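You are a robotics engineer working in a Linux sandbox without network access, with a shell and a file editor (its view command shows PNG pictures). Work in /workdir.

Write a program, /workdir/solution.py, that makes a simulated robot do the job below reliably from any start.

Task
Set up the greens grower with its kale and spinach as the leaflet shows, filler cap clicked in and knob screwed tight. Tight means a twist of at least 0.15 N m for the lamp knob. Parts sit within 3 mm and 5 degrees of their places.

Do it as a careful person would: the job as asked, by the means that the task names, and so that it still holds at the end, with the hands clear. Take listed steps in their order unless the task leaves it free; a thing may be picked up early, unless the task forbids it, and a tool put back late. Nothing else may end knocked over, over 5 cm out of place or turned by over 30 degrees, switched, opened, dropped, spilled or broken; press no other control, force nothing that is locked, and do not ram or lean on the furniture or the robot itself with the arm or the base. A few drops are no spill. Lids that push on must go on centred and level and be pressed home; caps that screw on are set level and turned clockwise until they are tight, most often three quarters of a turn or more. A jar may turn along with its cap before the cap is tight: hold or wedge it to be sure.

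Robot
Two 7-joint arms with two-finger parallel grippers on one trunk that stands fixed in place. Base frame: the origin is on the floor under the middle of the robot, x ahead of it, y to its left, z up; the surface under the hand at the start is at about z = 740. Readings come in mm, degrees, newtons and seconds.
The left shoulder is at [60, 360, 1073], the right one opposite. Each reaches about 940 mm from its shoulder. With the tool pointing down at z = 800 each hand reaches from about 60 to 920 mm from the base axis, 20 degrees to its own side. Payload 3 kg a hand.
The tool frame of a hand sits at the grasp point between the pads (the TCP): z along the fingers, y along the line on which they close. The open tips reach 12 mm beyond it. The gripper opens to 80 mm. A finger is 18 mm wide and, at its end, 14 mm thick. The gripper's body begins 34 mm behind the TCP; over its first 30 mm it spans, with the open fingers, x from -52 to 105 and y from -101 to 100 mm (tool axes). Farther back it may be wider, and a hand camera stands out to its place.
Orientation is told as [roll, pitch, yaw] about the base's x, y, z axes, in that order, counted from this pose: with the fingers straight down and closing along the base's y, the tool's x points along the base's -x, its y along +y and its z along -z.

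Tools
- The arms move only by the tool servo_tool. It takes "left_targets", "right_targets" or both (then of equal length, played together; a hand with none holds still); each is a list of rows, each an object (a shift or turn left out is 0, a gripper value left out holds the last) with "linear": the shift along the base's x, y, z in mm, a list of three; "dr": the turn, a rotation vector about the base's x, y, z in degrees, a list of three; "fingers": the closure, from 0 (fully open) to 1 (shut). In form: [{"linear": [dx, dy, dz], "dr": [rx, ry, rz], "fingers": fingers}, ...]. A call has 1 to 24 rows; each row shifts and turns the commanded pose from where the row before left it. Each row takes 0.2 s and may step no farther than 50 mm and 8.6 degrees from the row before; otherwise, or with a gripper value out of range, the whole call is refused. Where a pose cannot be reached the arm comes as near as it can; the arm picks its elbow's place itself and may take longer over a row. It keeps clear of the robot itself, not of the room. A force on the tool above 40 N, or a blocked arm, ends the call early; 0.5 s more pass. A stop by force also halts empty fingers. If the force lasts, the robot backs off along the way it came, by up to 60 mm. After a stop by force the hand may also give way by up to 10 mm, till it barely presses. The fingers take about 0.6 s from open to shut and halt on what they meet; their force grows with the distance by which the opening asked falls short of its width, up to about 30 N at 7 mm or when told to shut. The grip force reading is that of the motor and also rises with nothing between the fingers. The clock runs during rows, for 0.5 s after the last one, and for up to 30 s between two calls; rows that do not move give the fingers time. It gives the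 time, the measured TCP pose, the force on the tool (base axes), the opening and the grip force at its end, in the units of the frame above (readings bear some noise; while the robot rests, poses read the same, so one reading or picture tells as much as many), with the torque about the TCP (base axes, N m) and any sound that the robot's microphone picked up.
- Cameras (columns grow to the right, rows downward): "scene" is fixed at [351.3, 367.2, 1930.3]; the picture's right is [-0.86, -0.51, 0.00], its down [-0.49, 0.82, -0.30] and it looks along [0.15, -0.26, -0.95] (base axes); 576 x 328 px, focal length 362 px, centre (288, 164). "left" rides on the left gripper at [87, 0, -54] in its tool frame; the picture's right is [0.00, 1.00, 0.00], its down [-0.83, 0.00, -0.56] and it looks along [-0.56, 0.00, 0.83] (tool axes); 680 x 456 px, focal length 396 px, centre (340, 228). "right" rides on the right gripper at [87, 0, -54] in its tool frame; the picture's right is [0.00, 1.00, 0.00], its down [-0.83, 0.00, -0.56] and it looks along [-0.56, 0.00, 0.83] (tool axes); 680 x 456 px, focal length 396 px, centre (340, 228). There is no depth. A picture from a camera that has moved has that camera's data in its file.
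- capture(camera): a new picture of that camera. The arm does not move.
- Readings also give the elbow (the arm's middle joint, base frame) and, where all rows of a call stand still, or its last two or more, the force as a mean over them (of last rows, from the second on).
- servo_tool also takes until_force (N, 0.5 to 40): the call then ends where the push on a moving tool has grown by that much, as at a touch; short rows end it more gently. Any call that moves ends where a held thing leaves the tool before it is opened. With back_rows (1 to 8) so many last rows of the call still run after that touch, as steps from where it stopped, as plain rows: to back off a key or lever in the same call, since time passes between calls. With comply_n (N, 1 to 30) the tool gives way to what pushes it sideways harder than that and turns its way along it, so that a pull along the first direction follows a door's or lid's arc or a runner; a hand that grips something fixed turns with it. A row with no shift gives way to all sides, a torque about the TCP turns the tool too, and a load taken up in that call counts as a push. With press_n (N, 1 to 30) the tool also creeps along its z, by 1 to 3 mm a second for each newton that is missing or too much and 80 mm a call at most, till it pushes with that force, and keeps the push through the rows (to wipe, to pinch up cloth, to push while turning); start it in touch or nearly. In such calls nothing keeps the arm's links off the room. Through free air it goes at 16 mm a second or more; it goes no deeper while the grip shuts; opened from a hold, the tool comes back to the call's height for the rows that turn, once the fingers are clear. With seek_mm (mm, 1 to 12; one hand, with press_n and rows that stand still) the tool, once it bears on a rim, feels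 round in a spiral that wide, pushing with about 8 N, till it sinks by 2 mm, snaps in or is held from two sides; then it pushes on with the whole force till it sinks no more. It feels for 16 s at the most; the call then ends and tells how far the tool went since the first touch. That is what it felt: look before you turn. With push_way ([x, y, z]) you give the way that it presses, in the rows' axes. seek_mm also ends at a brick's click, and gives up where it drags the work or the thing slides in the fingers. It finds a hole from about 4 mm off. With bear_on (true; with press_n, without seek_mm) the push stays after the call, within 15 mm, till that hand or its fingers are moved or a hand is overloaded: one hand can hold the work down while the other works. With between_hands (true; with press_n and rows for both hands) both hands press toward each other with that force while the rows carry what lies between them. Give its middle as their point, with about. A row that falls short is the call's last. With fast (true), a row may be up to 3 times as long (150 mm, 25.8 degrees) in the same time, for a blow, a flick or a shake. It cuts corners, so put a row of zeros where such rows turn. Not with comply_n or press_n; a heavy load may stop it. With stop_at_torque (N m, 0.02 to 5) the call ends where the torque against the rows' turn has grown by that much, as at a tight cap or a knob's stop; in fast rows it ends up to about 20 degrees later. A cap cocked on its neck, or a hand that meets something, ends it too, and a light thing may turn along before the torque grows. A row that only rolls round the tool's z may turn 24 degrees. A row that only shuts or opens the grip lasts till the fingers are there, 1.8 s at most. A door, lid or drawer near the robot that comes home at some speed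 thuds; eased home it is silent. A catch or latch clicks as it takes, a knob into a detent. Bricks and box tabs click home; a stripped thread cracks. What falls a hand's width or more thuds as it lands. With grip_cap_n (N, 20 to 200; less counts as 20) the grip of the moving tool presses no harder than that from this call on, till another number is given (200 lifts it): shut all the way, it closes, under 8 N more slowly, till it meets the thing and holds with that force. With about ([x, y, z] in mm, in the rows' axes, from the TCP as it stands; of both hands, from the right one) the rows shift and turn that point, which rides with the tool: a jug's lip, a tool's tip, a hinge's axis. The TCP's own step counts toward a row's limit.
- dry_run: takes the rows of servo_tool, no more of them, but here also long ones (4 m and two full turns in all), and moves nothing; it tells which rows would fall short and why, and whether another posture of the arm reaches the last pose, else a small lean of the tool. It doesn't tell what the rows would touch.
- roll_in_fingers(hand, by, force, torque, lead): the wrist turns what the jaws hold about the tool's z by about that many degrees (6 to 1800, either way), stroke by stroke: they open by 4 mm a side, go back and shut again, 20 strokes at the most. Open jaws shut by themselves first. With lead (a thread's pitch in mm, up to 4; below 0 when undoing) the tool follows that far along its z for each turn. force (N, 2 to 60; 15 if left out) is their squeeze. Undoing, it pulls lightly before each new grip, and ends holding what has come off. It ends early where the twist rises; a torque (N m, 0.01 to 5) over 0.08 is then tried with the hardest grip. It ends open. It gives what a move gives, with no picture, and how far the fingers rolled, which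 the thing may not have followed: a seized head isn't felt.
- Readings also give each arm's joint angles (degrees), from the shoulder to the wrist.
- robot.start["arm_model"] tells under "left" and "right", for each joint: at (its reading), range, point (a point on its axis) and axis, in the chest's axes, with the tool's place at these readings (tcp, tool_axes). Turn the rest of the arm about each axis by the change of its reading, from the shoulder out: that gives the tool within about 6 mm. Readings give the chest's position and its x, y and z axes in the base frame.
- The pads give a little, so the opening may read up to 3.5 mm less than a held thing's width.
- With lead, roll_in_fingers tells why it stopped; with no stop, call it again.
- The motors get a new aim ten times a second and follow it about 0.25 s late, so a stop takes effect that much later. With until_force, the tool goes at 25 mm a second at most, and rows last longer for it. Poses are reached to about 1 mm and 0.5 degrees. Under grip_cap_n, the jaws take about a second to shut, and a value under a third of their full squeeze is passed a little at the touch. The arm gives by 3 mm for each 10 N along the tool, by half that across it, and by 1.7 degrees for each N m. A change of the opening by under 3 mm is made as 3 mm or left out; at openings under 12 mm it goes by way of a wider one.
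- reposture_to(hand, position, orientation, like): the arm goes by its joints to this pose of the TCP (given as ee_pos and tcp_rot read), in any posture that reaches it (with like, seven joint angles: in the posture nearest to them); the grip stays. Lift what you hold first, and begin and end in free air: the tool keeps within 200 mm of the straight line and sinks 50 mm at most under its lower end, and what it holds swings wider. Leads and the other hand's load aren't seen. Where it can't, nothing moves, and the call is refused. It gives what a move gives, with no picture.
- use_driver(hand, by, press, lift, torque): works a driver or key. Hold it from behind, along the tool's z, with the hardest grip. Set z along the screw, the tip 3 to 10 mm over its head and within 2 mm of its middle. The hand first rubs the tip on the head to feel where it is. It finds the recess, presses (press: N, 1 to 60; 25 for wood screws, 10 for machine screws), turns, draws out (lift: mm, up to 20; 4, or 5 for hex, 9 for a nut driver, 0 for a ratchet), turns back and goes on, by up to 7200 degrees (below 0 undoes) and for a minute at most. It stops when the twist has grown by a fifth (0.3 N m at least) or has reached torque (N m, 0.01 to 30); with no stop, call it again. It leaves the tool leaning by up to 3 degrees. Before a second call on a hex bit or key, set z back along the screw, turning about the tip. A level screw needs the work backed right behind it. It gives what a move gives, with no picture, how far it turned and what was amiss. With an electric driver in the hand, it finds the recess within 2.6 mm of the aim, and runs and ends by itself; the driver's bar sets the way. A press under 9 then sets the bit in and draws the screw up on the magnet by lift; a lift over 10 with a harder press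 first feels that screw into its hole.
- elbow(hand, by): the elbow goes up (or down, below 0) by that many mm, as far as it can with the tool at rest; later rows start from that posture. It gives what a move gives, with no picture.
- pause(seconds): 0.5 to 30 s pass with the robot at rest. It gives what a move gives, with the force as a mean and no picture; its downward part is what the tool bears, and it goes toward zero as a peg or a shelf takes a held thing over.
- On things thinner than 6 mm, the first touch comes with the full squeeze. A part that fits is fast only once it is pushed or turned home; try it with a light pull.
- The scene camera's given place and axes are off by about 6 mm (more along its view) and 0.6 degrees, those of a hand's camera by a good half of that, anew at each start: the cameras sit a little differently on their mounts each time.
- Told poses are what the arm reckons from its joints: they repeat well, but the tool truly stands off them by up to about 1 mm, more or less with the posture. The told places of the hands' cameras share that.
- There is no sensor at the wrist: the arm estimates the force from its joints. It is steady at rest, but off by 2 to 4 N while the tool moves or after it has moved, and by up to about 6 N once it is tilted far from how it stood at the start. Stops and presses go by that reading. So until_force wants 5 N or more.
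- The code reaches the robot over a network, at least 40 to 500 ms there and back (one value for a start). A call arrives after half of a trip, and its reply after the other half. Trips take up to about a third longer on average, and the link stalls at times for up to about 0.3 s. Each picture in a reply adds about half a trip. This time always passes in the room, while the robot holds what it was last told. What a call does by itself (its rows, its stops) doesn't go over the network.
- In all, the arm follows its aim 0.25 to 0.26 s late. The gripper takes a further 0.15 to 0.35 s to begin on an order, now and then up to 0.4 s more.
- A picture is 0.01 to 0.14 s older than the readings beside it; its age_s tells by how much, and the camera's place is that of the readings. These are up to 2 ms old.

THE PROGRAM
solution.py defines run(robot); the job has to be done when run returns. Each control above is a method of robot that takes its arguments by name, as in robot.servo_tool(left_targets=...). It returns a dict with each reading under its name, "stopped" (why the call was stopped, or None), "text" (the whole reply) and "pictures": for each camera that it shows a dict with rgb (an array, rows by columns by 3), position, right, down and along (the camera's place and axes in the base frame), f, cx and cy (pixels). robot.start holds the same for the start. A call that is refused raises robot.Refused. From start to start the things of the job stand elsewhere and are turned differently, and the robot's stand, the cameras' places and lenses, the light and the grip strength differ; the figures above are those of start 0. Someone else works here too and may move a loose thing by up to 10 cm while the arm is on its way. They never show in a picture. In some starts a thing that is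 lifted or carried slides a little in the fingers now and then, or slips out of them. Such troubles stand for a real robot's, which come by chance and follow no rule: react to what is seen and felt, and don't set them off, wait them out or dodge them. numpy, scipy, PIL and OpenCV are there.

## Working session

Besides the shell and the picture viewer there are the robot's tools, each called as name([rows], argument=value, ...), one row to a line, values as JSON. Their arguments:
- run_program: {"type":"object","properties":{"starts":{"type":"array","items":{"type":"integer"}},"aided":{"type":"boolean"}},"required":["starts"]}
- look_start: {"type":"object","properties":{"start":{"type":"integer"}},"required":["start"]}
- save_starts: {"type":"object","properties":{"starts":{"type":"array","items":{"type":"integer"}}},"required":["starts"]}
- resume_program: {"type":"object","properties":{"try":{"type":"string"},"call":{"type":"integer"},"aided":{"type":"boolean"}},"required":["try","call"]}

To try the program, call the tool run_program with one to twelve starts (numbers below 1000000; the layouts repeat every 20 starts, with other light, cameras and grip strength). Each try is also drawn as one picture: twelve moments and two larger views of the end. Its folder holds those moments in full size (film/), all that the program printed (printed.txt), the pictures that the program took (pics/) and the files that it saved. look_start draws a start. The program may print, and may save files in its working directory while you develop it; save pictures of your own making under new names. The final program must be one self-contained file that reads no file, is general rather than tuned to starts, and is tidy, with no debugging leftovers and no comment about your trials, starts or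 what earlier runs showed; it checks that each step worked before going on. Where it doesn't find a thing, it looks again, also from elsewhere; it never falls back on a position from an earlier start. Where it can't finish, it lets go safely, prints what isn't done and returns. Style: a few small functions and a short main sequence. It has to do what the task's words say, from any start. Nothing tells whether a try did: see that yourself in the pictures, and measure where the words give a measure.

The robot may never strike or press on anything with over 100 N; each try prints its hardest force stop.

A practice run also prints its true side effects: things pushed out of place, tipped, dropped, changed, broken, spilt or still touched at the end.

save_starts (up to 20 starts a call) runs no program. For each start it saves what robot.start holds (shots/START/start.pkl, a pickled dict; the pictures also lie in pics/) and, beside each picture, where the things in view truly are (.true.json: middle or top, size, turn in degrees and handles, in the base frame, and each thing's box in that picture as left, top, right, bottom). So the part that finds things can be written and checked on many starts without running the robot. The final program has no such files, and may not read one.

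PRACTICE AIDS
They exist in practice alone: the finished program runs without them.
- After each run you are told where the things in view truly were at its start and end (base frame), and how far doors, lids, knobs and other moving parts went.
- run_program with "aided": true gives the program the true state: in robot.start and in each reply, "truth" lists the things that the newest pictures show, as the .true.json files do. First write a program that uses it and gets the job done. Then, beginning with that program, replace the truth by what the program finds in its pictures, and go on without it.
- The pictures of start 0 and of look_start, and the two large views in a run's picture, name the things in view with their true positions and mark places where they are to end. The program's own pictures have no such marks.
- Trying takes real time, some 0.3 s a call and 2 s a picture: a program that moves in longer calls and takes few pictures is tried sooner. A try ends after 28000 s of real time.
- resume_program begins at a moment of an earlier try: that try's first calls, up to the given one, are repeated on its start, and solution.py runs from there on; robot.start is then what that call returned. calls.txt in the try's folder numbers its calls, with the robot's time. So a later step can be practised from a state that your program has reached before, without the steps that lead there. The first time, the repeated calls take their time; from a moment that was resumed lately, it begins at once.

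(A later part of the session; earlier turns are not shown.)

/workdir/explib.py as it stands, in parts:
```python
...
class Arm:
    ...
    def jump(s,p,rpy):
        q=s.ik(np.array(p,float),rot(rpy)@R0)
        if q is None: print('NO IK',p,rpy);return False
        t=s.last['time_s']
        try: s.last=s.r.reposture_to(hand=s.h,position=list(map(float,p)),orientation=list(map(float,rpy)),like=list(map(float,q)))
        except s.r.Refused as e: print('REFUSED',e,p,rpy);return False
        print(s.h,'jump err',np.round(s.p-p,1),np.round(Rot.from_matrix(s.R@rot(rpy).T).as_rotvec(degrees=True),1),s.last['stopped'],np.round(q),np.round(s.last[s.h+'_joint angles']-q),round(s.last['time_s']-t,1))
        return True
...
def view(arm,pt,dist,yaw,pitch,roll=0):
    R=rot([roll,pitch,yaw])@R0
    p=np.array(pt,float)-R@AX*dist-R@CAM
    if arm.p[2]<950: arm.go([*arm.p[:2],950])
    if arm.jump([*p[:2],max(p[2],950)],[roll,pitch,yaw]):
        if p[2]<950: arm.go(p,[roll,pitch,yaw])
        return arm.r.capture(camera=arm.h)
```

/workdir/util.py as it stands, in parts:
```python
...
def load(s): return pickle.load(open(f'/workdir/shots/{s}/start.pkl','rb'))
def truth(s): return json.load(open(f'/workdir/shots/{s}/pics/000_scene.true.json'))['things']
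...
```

```bash
cd /workdir; ls; cat util.py; cat explib.py; cat geo.py
```

```text
cal1.pkl
cal1.py
explib.py
geo.py
m1.py
m2.py
m3.py
m4.py
pics
runs
shots
solution.py
start0
util.py
v
import pickle,json,numpy as np,cv2
from PIL import Image
def load(s): return pickle.load(open(f'/workdir/shots/{s}/start.pkl','rb'))
def truth(s): return json.load(open(f'/workdir/shots/{s}/pics/000_scene.true.json'))['things']
def save(name,img,k=1):
    if k!=1: img=cv2.resize(img,None,fx=k,fy=k,interpolation=cv2.INTER_CUBIC)
    Image.fromarray(img).save(f'/workdir/v/{name}.png')
import glob,os
def pics(run,cam='left'):
    out=[]
    for f in sorted(glob.glob(f'/workdir/runs/{run}/pics/*_{cam}.png')):
        j=json.load(open(f[:-4]+'.json'))
        p={k:(np.array(v,float) if isinstance(v,list) else v) for k,v in j.items()}
        p['rgb']=np.array(Image.open(f).convert('RGB'));p['name']=os.path.basename(f)[:-4];out.append(p)
    return out
def sheet(name,ims,cols=4,k=.72,labels=None):
    ims=[cv2.resize(np.ascontiguousarray(i),None,fx=k,fy=k,interpolation=cv2.INTER_AREA if k<1 else cv2.INTER_CUBIC) for i in ims]
    H=max(i.shape[0] for i in ims);W=max(i.shape[1] for i in ims)
    ims=[np.pad(i,((0,H-i.shape[0]),(0,W-i.shape[1]),(0,0))) for i in ims]
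    for n,i in enumerate(ims): cv2.putText(i,str(labels[n] if labels else n),(4,16),0,.55,(255,255,0),2)
    while len(ims)%cols: ims.append(np.zeros_like(ims[0]))
    save(name,np.vstack([np.hstack(ims[i:i+cols]) for i in range(0,len(ims),cols)]))
import numpy as np, pickle
from scipy.spatial.transform import Rotation as Rot
R0=np.diag([-1.,1.,-1.])
def rot(rpy): return Rot.from_euler('xyz',rpy,degrees=True).as_matrix()
CAM=np.array([87.,0,-54]); AX=np.array([-.5606,0,.8281])
class Arm:
    def __init__(s,robot,h):
        s.r=robot;s.h=h;s.last=robot.start
        m=robot.start['arm_model'][h];s.m={k:np.array(v,float) for k,v in m.items()}
        s.m['point']+=[0,0,1073];s.m['tcp']+=[0,0,1073]
    @property
    def p(s): return np.array(s.last[s.h+'_ee_pos'],float)
    @property
    def R(s): return rot(s.last[s.h+'_tcp_rot'])
    def fk(s,q):
        m=s.m;R=np.eye(3);t=np.zeros(3);P=[];A=[]
        for a,pt,d in zip(m['axis'],m['point'],np.radians(q-m['at'])):
            P.append(R@pt+t);A.append(R@a)
            Q=Rot.from_rotvec(a*d).as_matrix();t=t+R@(pt-Q@pt);R=R@Q
        p=R@m['tcp']+t;A=np.array(A)
        return p,R@m['tool_axes'].T,np.vstack([np.cross(A,p-np.array(P)).T/300,A.T])
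    def ik(s,p,R):
        best=None;lo,hi=s.m['range'].T;sg=1 if s.h=='right' else -1
        az=np.degrees(np.arctan2(p[1]+sg*360,p[0]-60))
        for j7 in (-100,0,100):
            q=np.array([sg*az,15,0,120,0,50,j7-45.])
            for it in range(60):
                pp,RR,J=s.fk(q)
                e=np.r_[(p-pp)/300,Rot.from_matrix(R@RR.T).as_rotvec()]
                Ji=J.T@np.linalg.inv(J@J.T+1e-4*np.eye(6))
                g=np.zeros(7);g[2]=-np.radians(q[2])*.5;g[4]=-np.radians(q[4])*.15
                dq=np.degrees(Ji@e+(np.eye(7)-Ji@J)@g);dq*=min(1,25/abs(dq).max())
                q=np.clip(q+dq,lo+2,hi-2)
            if np.linalg.norm(e)<3e-3:
                c=abs(q[2])+abs(q[4])*.3+abs(q[6]+45)*.1
                if best is None or c<best[0]: best=(c,q)
        return None if best is None else best[1]
    def jump(s,p,rpy):
        q=s.ik(np.array(p,float),rot(rpy)@R0)
        if q is None: print('NO IK',p,rpy);return False
        t=s.last['time_s']
        try: s.last=s.r.reposture_to(hand=s.h,position=list(map(float,p)),orientation=list(map(float,rpy)),like=list(map(float,q)))
        except s.r.Refused as e: print('REFUSED',e,p,rpy);return False
        print(s.h,'jump err',np.round(s.p-p,1),np.round(Rot.from_matrix(s.R@rot(rpy).T).as_rotvec(degrees=True),1),s.last['stopped'],np.round(q),np.round(s.last[s.h+'_joint angles']-q),round(s.last['time_s']-t,1))
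        return True
    def go(s,p,rpy=None,f=None,step=40,**kw):
        R=s.R if rpy is None else rot(rpy)
        d=np.array(p,float)-s.p; rv=Rot.from_matrix(R@s.R.T).as_rotvec(degrees=True)
        n=int(max(1,np.ceil(np.linalg.norm(d)/step),np.ceil(np.linalg.norm(rv)/8)))
        row={'linear':list(d/n),'dr':list(rv/n)}
        if f is not None: row['fingers']=f
        while n>0:
            k=min(24,n);n-=k
            s.last=s.r.servo_tool(**{s.h+'_targets':[row]*k},**kw)
        print(s.h,'go',np.round(d,1),'err',np.round(s.p-p,1),np.round(Rot.from_matrix(s.R@R.T).as_rotvec(degrees=True),1),s.last['stopped'],s.last[s.h+'_wrist_force'])
        return s.last
def view(arm,pt,dist,yaw,pitch,roll=0):
    R=rot([roll,pitch,yaw])@R0
    p=np.array(pt,float)-R@AX*dist-R@CAM
    if arm.p[2]<950: arm.go([*arm.p[:2],950])
    if arm.jump([*p[:2],max(p[2],950)],[roll,pitch,yaw]):
        if p[2]<950: arm.go(p,[roll,pitch,yaw])
        return arm.r.capture(camera=arm.h)
from util import *
from scipy.spatial.transform import Rotation as Rot
from scipy.optimize import least_squares
def campose(p,c):
    R=np.array([p['right'],p['down'],p['along']]).T
    R=Rot.from_matrix(R).as_matrix()
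    return p['position']+R@c[:3], R@Rot.from_rotvec(c[3:6],degrees=True).as_matrix()
def proj(p,c,X):
    o,R=campose(p,c);Y=(X-o)@R;u=Y[...,:2]/Y[...,2:]
    if len(c)>6: u=u*(1+c[6]+c[7]*(u**2).sum(-1,keepdims=True))
    return u*p['f']+[p['cx']-.5,p['cy']-.5]
def find(p,uv,n,rng,tone):
    s=np.arange(-rng-1,rng+1.01,.5);t=np.stack([-n[:,1],n[:,0]],1)
    if 'f32' not in p: p['f32']=p['rgb'].astype(np.float32)
    prof=0
    for k in (-1,0,1):
        q=(uv[:,None]+n[:,None]*s[None,:,None]+k*t[:,None]).astype(np.float32)
        prof=prof+cv2.remap(p['f32'],q[...,0],q[...,1],cv2.INTER_CUBIC,borderMode=cv2.BORDER_REPLICATE)/3
    g=prof[:,:-2]-prof[:,2:];m=np.linalg.norm(g,axis=2);s=s[1:-1]
    ok=(g*tone[:,None]).sum(-1)>=0
    pk=(m[:,1:-1]>=m[:,:-2])&(m[:,1:-1]>m[:,2:])&ok[:,1:-1]
    sc=pk*m[:,1:-1]*np.exp(-.5*(s[1:-1]/rng*1.5)**2);i=sc.argmax(1)+1;r=np.arange(len(i))
    a,b,c=m[r,i-1],m[r,i],m[r,i+1]
    d=s[i]+.25*(a-c)/np.minimum(a-2*b+c,-1e-6)
    good=(sc.max(1)>8)&(uv>4).all(1)&(uv<[675,451]).all(1)&~((uv[:,1]>335)&(abs(uv[:,0]-340)>130))
    return d,good
def poly(pts,n=20):
    pts=np.array(pts,float);nx=np.roll(pts,-1,0);w=np.linspace(.08,.92,n)[None,:,None]
    return (pts[:,None]*(1-w)+nx[:,None]*w).reshape(-1,3),np.repeat((nx-pts)/np.linalg.norm(nx-pts,axis=1)[:,None],n,0)
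def rect(cx,cy,a,b,z,n=20): return poly([[cx-a/2,cy-b/2,z],[cx+a/2,cy-b/2,z],[cx+a/2,cy+b/2,z],[cx-a/2,cy+b/2,z]],n)
def circ(cx,cy,r,z,n=32):
    a=np.arange(n)*2*np.pi/n
    return np.c_[cx+r*np.cos(a),cy+r*np.sin(a),0*a+z],np.c_[-np.sin(a),np.cos(a),0*a]
def place(x,P): return P@Rot.from_euler('z',x[3],degrees=True).as_matrix().T+x[:3]
def fit(P,model,x0,free,cam=None,rngs=(8,5,3,2,2),show=None):
    """model(x,pic)-> list of (pts,tangents,tone) in world"""
    x=dict(x0)
    def cc(x): return np.array([x['c%d'%i] for i in range(8)]) if cam is None else cam
    def samples(x,p):
        m=model(x,p);return np.vstack([a[0] for a in m]),np.vstack([a[1] for a in m]),np.vstack([np.tile(a[2],(len(a[0]),1)) for a in m])
    for rng in rngs:
        obs=[]
        for p in P:
            X,T,tone=samples(x,p);uv=proj(p,cc(x),X);t=proj(p,cc(x),X+T)-uv;t/=np.linalg.norm(t,axis=1)[:,None]+1e-9
            n=np.stack([-t[:,1],t[:,0]],1);d,g=find(p,uv,n,rng,tone);obs.append((uv+n*d[:,None],n,g))
        def res(v,split=False):
            y=dict(x,**dict(zip(free,v)))
            r=[((proj(p,cc(y),samples(y,p)[0])-q)*n).sum(1)[g] for p,(q,n,g) in zip(P,obs)]
            return r if split else np.concatenate(r)
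        s=least_squares(res,[x[k] for k in free],loss='cauchy',f_scale=rng/4,x_scale='jac',max_nfev=15)
        x.update(zip(free,s.x))
    print({k:round(float(x[k]),3) for k in free});print('med',[round(float(np.median(abs(r))),2) for r in res(s.x,True) if len(r)])
    if show:
        ims=[]
        for p in P:
            im=cv2.resize(p['rgb'],None,fx=2,fy=2,interpolation=cv2.INTER_CUBIC)
            for u in proj(p,cc(x),samples(x,p)[0]): cv2.circle(im,tuple(np.round((u+.25)*2*4).astype(int)),5,(255,0,0),-1,cv2.LINE_AA,2)
            ims.append(im)
        sheet(show,ims[:6],3,.5)
    return x
def ortho(p,c,o,ex,ey,w,h,k):
    a,b=np.meshgrid(np.arange(-w,w,1/k),np.arange(h,-h,-1/k))
    uv=proj(p,c,np.array(o)+a[...,None]*ex+b[...,None]*ey).astype(np.float32)
    return cv2.remap(p['rgb'],uv[...,0],uv[...,1],cv2.INTER_CUBIC)
def grid(im,w,h,k,st=10,x0=0,y0=0):
    im=im.copy();o=im.copy()
    for v in range(int(np.ceil((x0-w)/st))*st,int(x0+w),st):
        u=int(round((v-x0+w)*k));cv2.line(o,(u,0),(u,im.shape[0]),(255,0,255),1);cv2.putText(im,str(v),(u+2,im.shape[0]-4),0,.4,(255,255,0),1)
    for v in range(int(np.ceil((y0-h)/st))*st,int(y0+h),st):
        u=int(round((h-v+y0)*k));cv2.line(o,(0,u),(im.shape[1],u),(255,0,255),1);cv2.putText(im,str(v),(2,u-2),0,.4,(255,255,0),1)
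    m=(o!=im).any(2)&(o==(255,0,255)).all(2);im[m]=(im[m]*.6+o[m]*.4).astype(np.uint8);return im
def E(yaw): a=np.radians(yaw);return np.array([np.cos(a),np.sin(a),0]),np.array([-np.sin(a),np.cos(a),0])
def lathe(*prof,n=40):
    a=np.arange(n)*2*np.pi/n
    return np.vstack([np.c_[r*np.cos(a),r*np.sin(a),0*a+z] for r,z in prof])
def box(x0,x1,y0,y1,z0,z1): return np.array([[a,b,c] for a in(x0,x1) for b in(y0,y1) for c in(z0,z1)],float)
def pose6(x,V): return V@Rot.from_euler('xyz',[x.get('rx',0),x.get('ry',0),x.get('yaw',0)],degrees=True).as_matrix().T+[x['x'],x['y'],x['z']]
def silfit(P,model,x0,free,c,tone,rngs=(8,5,3,2,2),show=None):
    x=dict(x0);tone=np.array(tone,float)
    for rng in rngs:
        obs=[];pcs=[pose6(x,v) for v in model(x)];off=np.cumsum([0]+[len(v) for v in pcs]);V=np.vstack(pcs)
        for p in P:
            U=proj(p,c,V);H=[o+cv2.convexHull(U[o:e].astype(np.float32),returnPoints=False)[:,0] for o,e in zip(off,off[1:])]
            I=[];J=[];W=[]
            for k,h in enumerate(H):
                for i,j in zip(h,np.roll(h,-1)):
                    m=max(1,int(np.linalg.norm(U[i]-U[j])/3))
                    for w in (np.arange(m)+.5)/m:
                        u=proj(p,c,V[i]*(1-w)+V[j]*w)
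                        if all(cv2.pointPolygonTest(U[g].astype(np.float32),tuple(map(float,u)),True)<-1.5 for kk,g in enumerate(H) if kk!=k): I.append(i);J.append(j);W.append(w)
            W=np.array(W)[:,None];uv=proj(p,c,V[I]*(1-W)+V[J]*W);t=U[J]-U[I];t/=np.linalg.norm(t,axis=1)[:,None];n=np.c_[t[:,1],-t[:,0]]
            d,g=find(p,uv,n,rng,np.tile(tone,(len(uv),1)));obs.append((I,J,W,uv+n*d[:,None],n,g,uv))
        def res(v,split=False):
            y=dict(x,**dict(zip(free,v)));V=pose6(y,np.vstack(model(y)))
            r=[((proj(p,c,V[I]*(1-W)+V[J]*W)-q)*n).sum(1)[g] for p,(I,J,W,q,n,g,_) in zip(P,obs)]
            return r if split else np.concatenate(r+[(v-np.array([x0[k] for k in free]))*.05])
        s=least_squares(res,[x[k] for k in free],loss='cauchy',f_scale=rng/4,max_nfev=15);x.update(zip(free,s.x))
    print({k:round(float(x[k]),2) for k in free});print('   med',[round(float(np.median(abs(r))),2) for r in res(s.x,True) if len(r)])
    if show is not None:
        for p,o in list(zip(P,obs))[:4]:
            m=o[-1].mean(0);h=np.ptp(o[-1],axis=0).max()*.6;k=120/h
            im=cv2.warpAffine(p['rgb'],np.array([[k,0,120-k*m[0]],[0,k,120-k*m[1]]]),(240,240),flags=cv2.INTER_CUBIC)
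            for u in o[-1]: cv2.circle(im,tuple(np.round(((u-m)*k+120)*4).astype(int)),4,(255,0,0),-1,cv2.LINE_AA,2)
            show.append(im)
    return x
```

```bash
cd /workdir; cat solution.py | head -150; ls runs; ls runs/*; cat shots/0/pics/000_scene.true.json | head -80
```

```text
import numpy as np, pickle
from scipy.spatial.transform import Rotation as Rot
R0=np.diag([-1.,1.,-1.])
def rot(rpy): return Rot.from_euler('xyz',rpy,degrees=True).as_matrix()
CAM=np.array([87.,0,-54]); AX=np.array([-.5606,0,.8281])
class Arm:
    def __init__(s,robot,h):
        s.r=robot;s.h=h;s.last=robot.start
        m=robot.start['arm_model'][h];s.m={k:np.array(v,float) for k,v in m.items()}
        s.m['point']+=[0,0,1073];s.m['tcp']+=[0,0,1073]
    @property
    def p(s): return np.array(s.last[s.h+'_ee_pos'],float)
    @property
    def R(s): return rot(s.last[s.h+'_tcp_rot'])
    def fk(s,q):
        m=s.m;R=np.eye(3);t=np.zeros(3);P=[];A=[]
        for a,pt,d in zip(m['axis'],m['point'],np.radians(q-m['at'])):
            P.append(R@pt+t);A.append(R@a)
            Q=Rot.from_rotvec(a*d).as_matrix();t=t+R@(pt-Q@pt);R=R@Q
        p=R@m['tcp']+t;A=np.array(A)
        return p,R@m['tool_axes'].T,np.vstack([np.cross(A,p-np.array(P)).T/300,A.T])
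    def ik(s,p,R):
        best=None;lo,hi=s.m['range'].T;sg=1 if s.h=='right' else -1
        az=np.degrees(np.arctan2(p[1]+sg*360,p[0]-60))
        for j7 in (-100,0,100):
            q=np.array([sg*az,15,0,120,0,50,j7-45.])
            for it in range(60):
                pp,RR,J=s.fk(q)
                e=np.r_[(p-pp)/300,Rot.from_matrix(R@RR.T).as_rotvec()]
                Ji=J.T@np.linalg.inv(J@J.T+1e-4*np.eye(6))
                g=np.zeros(7);g[2]=-np.radians(q[2])*.5;g[4]=-np.radians(q[4])*.15
                dq=np.degrees(Ji@e+(np.eye(7)-Ji@J)@g);dq*=min(1,25/abs(dq).max())
                q=np.clip(q+dq,lo+2,hi-2)
            if np.linalg.norm(e)<3e-3:
                c=abs(q[2])+abs(q[4])*.3+abs(q[6]+45)*.1
                if best is None or c<best[0]: best=(c,q)
        return None if best is None else best[1]
    def jump(s,p,rpy):
        q=s.ik(np.array(p,float),rot(rpy)@R0)
        if q is None: print('NO IK',p,rpy);return False
        t=s.last['time_s']
        try: s.last=s.r.reposture_to(hand=s.h,position=list(map(float,p)),orientation=list(map(float,rpy)),like=list(map(float,q)))
        except s.r.Refused as e: print('REFUSED',e,p,rpy);return False
        print(s.h,'jump err',np.round(s.p-p,1),np.round(Rot.from_matrix(s.R@rot(rpy).T).as_rotvec(degrees=True),1),s.last['stopped'],np.round(q),np.round(s.last[s.h+'_joint angles']-q),round(s.last['time_s']-t,1))
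        return True
    def go(s,p,rpy=None,f=None,step=40,**kw):
        R=s.R if rpy is None else rot(rpy)
        d=np.array(p,float)-s.p; rv=Rot.from_matrix(R@s.R.T).as_rotvec(degrees=True)
        n=int(max(1,np.ceil(np.linalg.norm(d)/step),np.ceil(np.linalg.norm(rv)/8)))
        row={'linear':list(d/n),'dr':list(rv/n)}
        if f is not None: row['fingers']=f
        while n>0:
            k=min(24,n);n-=k
            s.last=s.r.servo_tool(**{s.h+'_targets':[row]*k},**kw)
        print(s.h,'go',np.round(d,1),'err',np.round(s.p-p,1),np.round(Rot.from_matrix(s.R@R.T).as_rotvec(degrees=True),1),s.last['stopped'],s.last[s.h+'_wrist_force'])
        return s.last
def view(arm,pt,dist,yaw,pitch,roll=0):
    R=rot([roll,pitch,yaw])@R0
    p=np.array(pt,float)-R@AX*dist-R@CAM
    if arm.p[2]<950: arm.go([*arm.p[:2],950])
    if arm.jump([*p[:2],max(p[2],950)],[roll,pitch,yaw]):
        if p[2]<950: arm.go(p,[roll,pitch,yaw])
        return arm.r.capture(camera=arm.h)
def run(robot):
    L=Arm(robot,'left');Rr=Arm(robot,'right')
    L.jump([400,480,1050],[0,0,0])
    T=[667,109,790]
    for yaw,pitch,d in ((30,0,330),(90,10,300),(150,10,300),(80,-10,300),(-10,0,300)):
        view(Rr,T,d,yaw,pitch)
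    M=[650,-200,760]
    for yaw,pitch,d in ((0,30,380),(90,10,330),(-80,10,330),(170,20,330)):
        view(Rr,M,d,yaw,pitch)
    for pt,vs in (([763,-82,770],((0,0,190),(60,-20,190),(20,15,180))),([763,-190,760],((0,0,200),(-70,-15,230),(20,15,170))),([763,-298,780],((0,0,190),(70,-25,220),(-60,-25,200))),
        ([543,-226,775],((0,-30,200),(0,25,170),(70,-25,200))),([481,-356,760],((0,25,180),(60,0,180),(-40,-10,180))),([799,-369,752],((0,10,190),(-60,0,180))),([588,-311,765],((0,0,170),(60,-25,200),(0,25,170))),([600,-140,775],((0,0,190),(0,25,180)))):
        for yaw,pitch,d in vs:
            view(Rr,pt,d,yaw,pitch)
    Rr.go([450,-400,950],[0,0,0])
    for p in ([450,-420,840],[430,-100,880],[450,-420,800]):
        Rr.go([p[0],p[1],900],[0,0,0]);Rr.go([p[0],p[1],900],[0,0,0]);Rr.go(p,[0,0,0]);Rr.go(p,[0,0,0]);Rr.go(p,[0,0,0]);Rr.go(np.add(p,[0,0,-10]),[0,0,0],step=2);Rr.go([p[0],p[1],900],[0,0,0])
    Rr.go([560,-450,800],[0,0,0])
    for pt,yaw in (([763,-298,775],90),([763,-190,760],60)):
        view(Rr,pt,260 if yaw==90 else 330,yaw,-45)
002_start0
003_start0
004_start17
005_start17
runs/002_start0:
calls.txt
film
film.png
pics
printed.txt
solution.py

runs/003_start0:
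calls.txt
film
film.png
pics
printed.txt
solution.py

runs/004_start17:
calls.txt
film
film.png
pics
printed.txt
solution.py

runs/005_start17:
calls.txt
film
film.png
pics
printed.txt
solution.py
{"time_s": 0.0, "things": [{"name": "grower tank", "centre": [565.0, 81.0, 775.0], "size": [260.0, 156.0, 70.0], "yaw": 164.0, "tilt": 0, "foot_top_z": [740.0, 810.0], "box": [227, 132, 308, 215]}, {"name": "water pump", "centre": [762.0, -115.0, 771.0], "size": [44.0, 34.0, 46.0], "yaw": -111.0, "tilt": 0, "foot_top_z": [748.0, 794.0], "box": [246, 90, 261, 107]}, {"name": "planting deck", "centre": [722.0, 420.0, 765.0], "size": [260.0, 120.0, 34.0], "yaw": -85.0, "tilt": 0, "foot_top_z": [748.0, 782.0], "box": [135, 211, 183, 281]}, {"name": "net basket", "centre": [543.0, -132.0, 774.0], "size": [44.0, 42.0, 52.0], "yaw": -90.0, "tilt": 0, "foot_top_z": [748.0, 800.0], "box": [303, 115, 316, 129]}, {"name": "kale plug", "centre": [662.0, -82.0, 765.0], "size": [25.0, 25.0, 50.0], "yaw": 172.0, "tilt": 0, "foot_top_z": [740.0, 790.0], "box": [269, 112, 276, 124]}, {"name": "clear dome", "centre": [678.0, -142.0, 767.0], "size": [44.0, 44.0, 38.0], "yaw": -127.0, "tilt": 0, "foot_top_z": [748.0, 786.0], "box": [272, 97, 284, 112]}, {"name": "net basket", "centre": [564.0, -215.0, 774.0], "size": [44.0, 42.0, 52.0], "yaw": 15.0, "tilt": 0, "foot_top_z": [748.0, 800.0], "box": [310, 94, 322, 108]}, {"name": "kale plug", "centre": [617.0, -132.0, 773.0], "size": [25.0, 25.0, 50.0], "yaw": -90.0, "tilt": 0, "foot_top_z": [748.0, 798.0], "box": [287, 106, 295, 118]}, {"name": "clear dome", "centre": [696.0, -213.0, 767.0], "size": [44.0, 44.0, 38.0], "yaw": -76.0, "tilt": 0, "foot_top_z": [748.0, 786.0], "box": [278, 79, 290, 94]}, {"name": "net basket", "centre": [543.0, -276.0,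 774.0], "size": [44.0, 42.0, 52.0], "yaw": -90.0, "tilt": 0, "foot_top_z": [748.0, 800.0], "box": [323, 85, 331, 98]}, {"name": "spinach plug", "centre": [713.0, -364.0, 773.0], "size": [25.0, 25.0, 50.0], "yaw": 5.0, "tilt": 0, "foot_top_z": [748.0, 798.0], "box": [298, 44, 304, 59]}, {"name": "clear dome", "centre": [674.0, -311.0, 767.0], "size": [44.0, 44.0, 38.0], "yaw": 98.0, "tilt": 0, "foot_top_z": [748.0, 786.0], "box": [296, 63, 309, 77]}, {"name": "net basket", "centre": [349.0, -187.0, 766.0], "size": [44.0, 42.0, 52.0], "yaw": -85.0, "tilt": 0, "foot_top_z": [740.0, 792.0], "box": [360, 130, 373, 144]}, {"name": "spinach plug", "centre": [620.0, -171.0, 773.0], "size": [25.0, 25.0, 50.0], "yaw": -93.0, "tilt": 0, "foot_top_z": [748.0, 798.0], "box": [293, 97, 300, 110]}, {"name": "clear dome", "centre": [818.0, -327.0, 764.0], "size": [44.0, 44.0, 38.0], "yaw": -176.0, "tilt": 15, "foot_top_z": [740.0, 789.0], "box": [265, 42, 278, 57]}, {"name": "water gauge", "centre": [763.0, -348.0, 784.0], "size": [18.0, 18.0, 72.0], "yaw": -90.0, "tilt": 0, "foot_top_z": [748.0, 820.0], "box": [285, 40, 290, 52]}]}
```

View /workdir/start0/pics/000_scene.png

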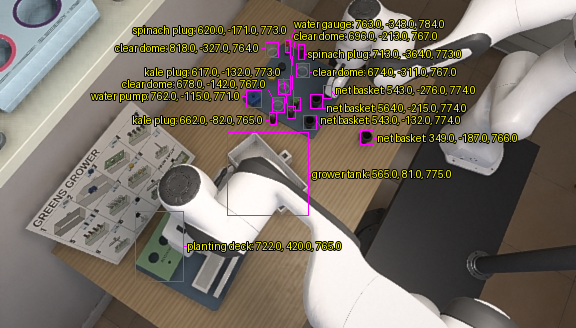

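View /workdir/runs/005_start17/film.png

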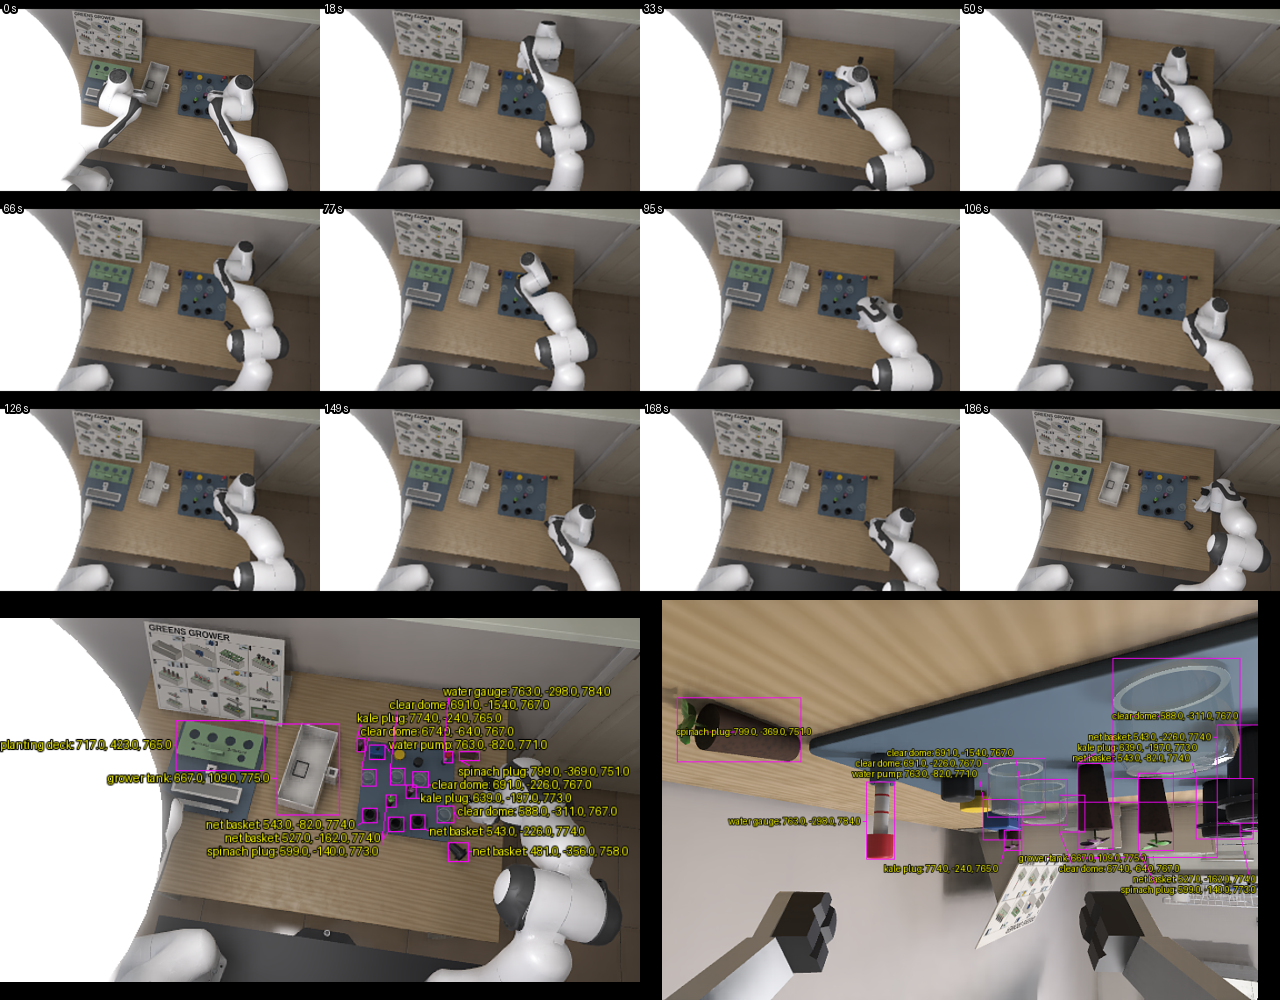

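```bash
cd /workdir; ls v; python3 -c "
from util import *
for s in range(20):
    T=truth(s)
    print(s,' | '.join('%s %d,%d,%d y%d t%d'%(t['name'].split()[-1][:4],*t['centre'],t['yaw'],t['tilt']) for t in T if t['name'] in('grower tank','planting deck','water pump') or t['tilt']>3), len(T))
d=load(0);print({k:v for k,v in d.items() if k not in('pictures','text')})
"
```

```text
a.png
all_left.png
all_right.png
b.png
calleft.png
calright.png
l0.png
leaf.png
leaf0.png
leafz.png
r0.png
scenes0.png
scenes1.png
0 tank 565,81,775 y164 t0 | pump 762,-115,771 y-111 t0 | deck 722,420,765 y-85 t0 | dome 818,-327,764 y-176 t15 16
1 tank 570,8,775 y177 t0 | pump 726,-159,771 y-93 t0 | deck 679,343,765 y-94 t0 | plug 494,-462,751 y157 t86 16
2 tank 581,153,775 y-159 t0 | pump 713,-32,771 y-90 t0 | deck 674,437,765 y-91 t0 16
3 tank 803,97,775 y-179 t0 | pump 813,-82,771 y-90 t0 | deck 784,420,765 y-90 t0 | dome 734,-38,766 y-59 t21 | dome 628,-347,764 y-108 t16 16
4 tank 584,53,775 y-8 t0 | pump 763,-132,771 y-90 t0 | deck 733,405,765 y-93 t0 16
5 tank 693,100,775 y-17 t0 | pump 813,-82,771 y-90 t0 | deck 774,429,765 y-90 t0 16
6 tank 613,201,775 y-169 t0 | pump 713,18,771 y-90 t0 | deck 668,516,765 y-82 t0 | plug 784,-133,751 y-96 t86 | dome 585,-245,765 y-78 t18 16
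7 tank 687,59,775 y176 t0 | pump 775,-76,767 y174 t16 | deck 720,313,765 y-89 t0 | plug 833,-301,751 y112 t86 16
8 tank 717,207,775 y174 t0 | pump 829,-2,771 y-173 t0 | deck 768,527,765 y-81 t0 | plug 661,33,751 y23 t86 | plug 844,-319,751 y-27 t86 16
9 tank 592,73,775 y6 t0 | pump 713,-132,771 y-90 t0 | deck 680,330,765 y-89 t0 16
10 tank 571,75,775 y172 t0 | pump 763,-132,771 y-90 t0 | deck 728,379,765 y-95 t0 16
11 tank 619,171,775 y156 t0 | pump 813,-32,771 y-90 t0 | deck 768,462,765 y-97 t0 | dome 720,-296,765 y8 t17 16
12 tank 605,160,775 y-90 t0 | pump 713,-32,771 y-90 t0 | deck 678,455,765 y-93 t0 | plug 788,-128,751 y86 t86 16
13 tank 639,-3,775 y164 t0 | pump 722,-192,771 y38 t0 | deck 668,297,765 y-85 t0 | plug 757,-464,751 y18 t86 | dome 648,-442,766 y-39 t21 16
14 tank 607,4,775 y-177 t0 | pump 724,-182,771 y125 t0 | deck 673,299,765 y-88 t0 16
15 tank 683,110,775 y91 t0 | pump 752,-75,771 y24 t0 | deck 721,472,765 y-82 t0 16
16 tank 605,210,775 y-90 t0 | pump 707,31,771 y-60 t0 | deck 678,539,765 y-85 t0 | plug 782,-141,751 y-113 t86 16
17 tank 667,109,775 y172 t0 | pump 763,-82,771 y-90 t0 | deck 717,423,765 y-94 t0 | plug 799,-369,751 y-8 t86 | bask 481,-356,758 y105 t78 16
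18 tank 602,106,775 y162 t0 | pump 689,-85,771 y55 t0 | deck 671,400,765 y-89 t0 16
19 tank 598,27,775 y12 t0 | pump 763,-132,771 y-90 t0 | deck 716,299,765 y-95 t0 16
{'stopped': None, 'time_s': 0.0, 'left_ee_pos': [560.3, 324.7, 1102.0], 'left_tcp_rot': [0.0, 0.1, 0.0], 'left_wrist_force': [0.0, 0.0, 0.0], 'left_moment': [0.0, 0.0, 0.0], 'left_finger_gap': 80.1, 'left_finger_force': 0.0, 'left_joint angles': [0.2, -9.2, 3.7, 124.4, 0.6, 64.8, 3.5], 'left_elbow': [90.9, 355.0, 1397.9], 'right_ee_pos': [490.9, -219.5, 995.9], 'right_tcp_rot': [0.0, 0.0, 0.0], 'right_wrist_force': [0.0, 0.0, 0.0], 'right_moment': [0.0, 0.0, 0.0], 'right_finger_gap': 80.1, 'right_finger_force': 0.0, 'right_joint angles': [12.7, -10.4, 5.4, 142.4, 1.3, 48.0, 17.1], 'right_elbow': [82.0, -347.1, 1399.0], 'chest position': [0.0, -0.0, 1073.0], 'chest axes': [[1.0, 0.0, 0.0], [0.0, 1.0, 0.0], [0.0, 0.0, 1.0]], 'arm_model': {'left': {'at': [0.19, -9.16, 3.65, 124.39, 0.59, 64.85, 3.51], 'range': [[-164.0, 164.0], [-99.0, 99.0], [-164.0, 164.0], [6.0, 174.0], [-164.0, 164.0], [-33.0, 179.0], [-209.0, 119.0]], 'point': [[60.0, 360.0, 0.0], [60.0, 360.0, 0.0], [9.7, 360.2, 312.0], [90.9, 354.6, 325.1], [472.7, 330.3, 235.9], [472.7, 330.3, 235.9], [560.3, 324.9, 128.8]], 'axis': [[0.0, 0.0, -1.0], [0.0033, 1.0, 0.0], [0.1593, -0.0005, -0.9872], [0.0661, 0.9978, 0.0101], [-0.9028, 0.0555, 0.4265], [0.0617, 0.9981, 0.0008], [0.0016, -0.0009, 1.0]], 'slides': [False, False, False, False, False, False, False], 'tcp': [560.2, 325.0, 28.8], 'tool_axes': [[-1.0, 0.0004, 0.0016], [0.0004, 1.0, 0.0009], [-0.0016, 0.0009, -1.0]]}, 'right': {'at': [12.69, -10.39, 5.37, 142.37, 1.31, 47.97, 17.11], 'range': [[-164.0, 164.0], [-99.0, 99.0], [-164.0, 164.0], [6.0, 174.0], [-164.0, 164.0], [-33.0, 179.0], [-209.0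, 119.0]], 'point': [[60.0, -360.0, 0.0], [60.0, -360.0, 0.0], [4.4, -372.5, 310.8], [81.5, -347.2, 325.6], [406.4, -245.3, 129.9], [406.4, -245.3, 129.9], [490.5, -219.4, 22.9]], 'axis': [[0.0, 0.0, 1.0], [-0.2197, 0.9756, 0.0], [-0.1759, -0.0396, 0.9836], [-0.3086, 0.951, -0.0169], [0.7101, 0.2185, -0.6694], [-0.2941, 0.9558, 0.0001], [0.0002, 0.0001, -1.0]], 'slides': [False, False, False, False, False, False, False], 'tcp': [490.6, -219.4, -77.1], 'tool_axes': [[-1.0, 0.0, -0.0002], [0.0, 1.0, 0.0001], [0.0002, 0.0001, -1.0]]}}}
```

```bash
cd /workdir; cat explib.py > solution.py; cat >> solution.py <<'EOF'
def run(robot):
    L=Arm(robot,'left');Rr=Arm(robot,'right')
    pickle.dump({k:v for k,v in robot.start.items()},open('start.pkl','wb'))
    L.jump([330,520,1050],[0,0,0])
    for x,y,yaw,pitch,d in ((520,-210,0,15,430),(720,-210,0,22,400),(600,-130,-90,8,430),(600,-290,90,8,430)):
        view(Rr,[x,y,760],d,yaw,pitch)
    Rr.jump([330,-520,1050],[0,0,0])
    for x,y,yaw,pitch,d in ((640,400,0,10,450),(640,120,0,15,440),(640,200,-90,8,440),(640,350,80,8,440)):
        view(L,[x,y,760],d,yaw,pitch)
EOF
```

```text
(no output)
```

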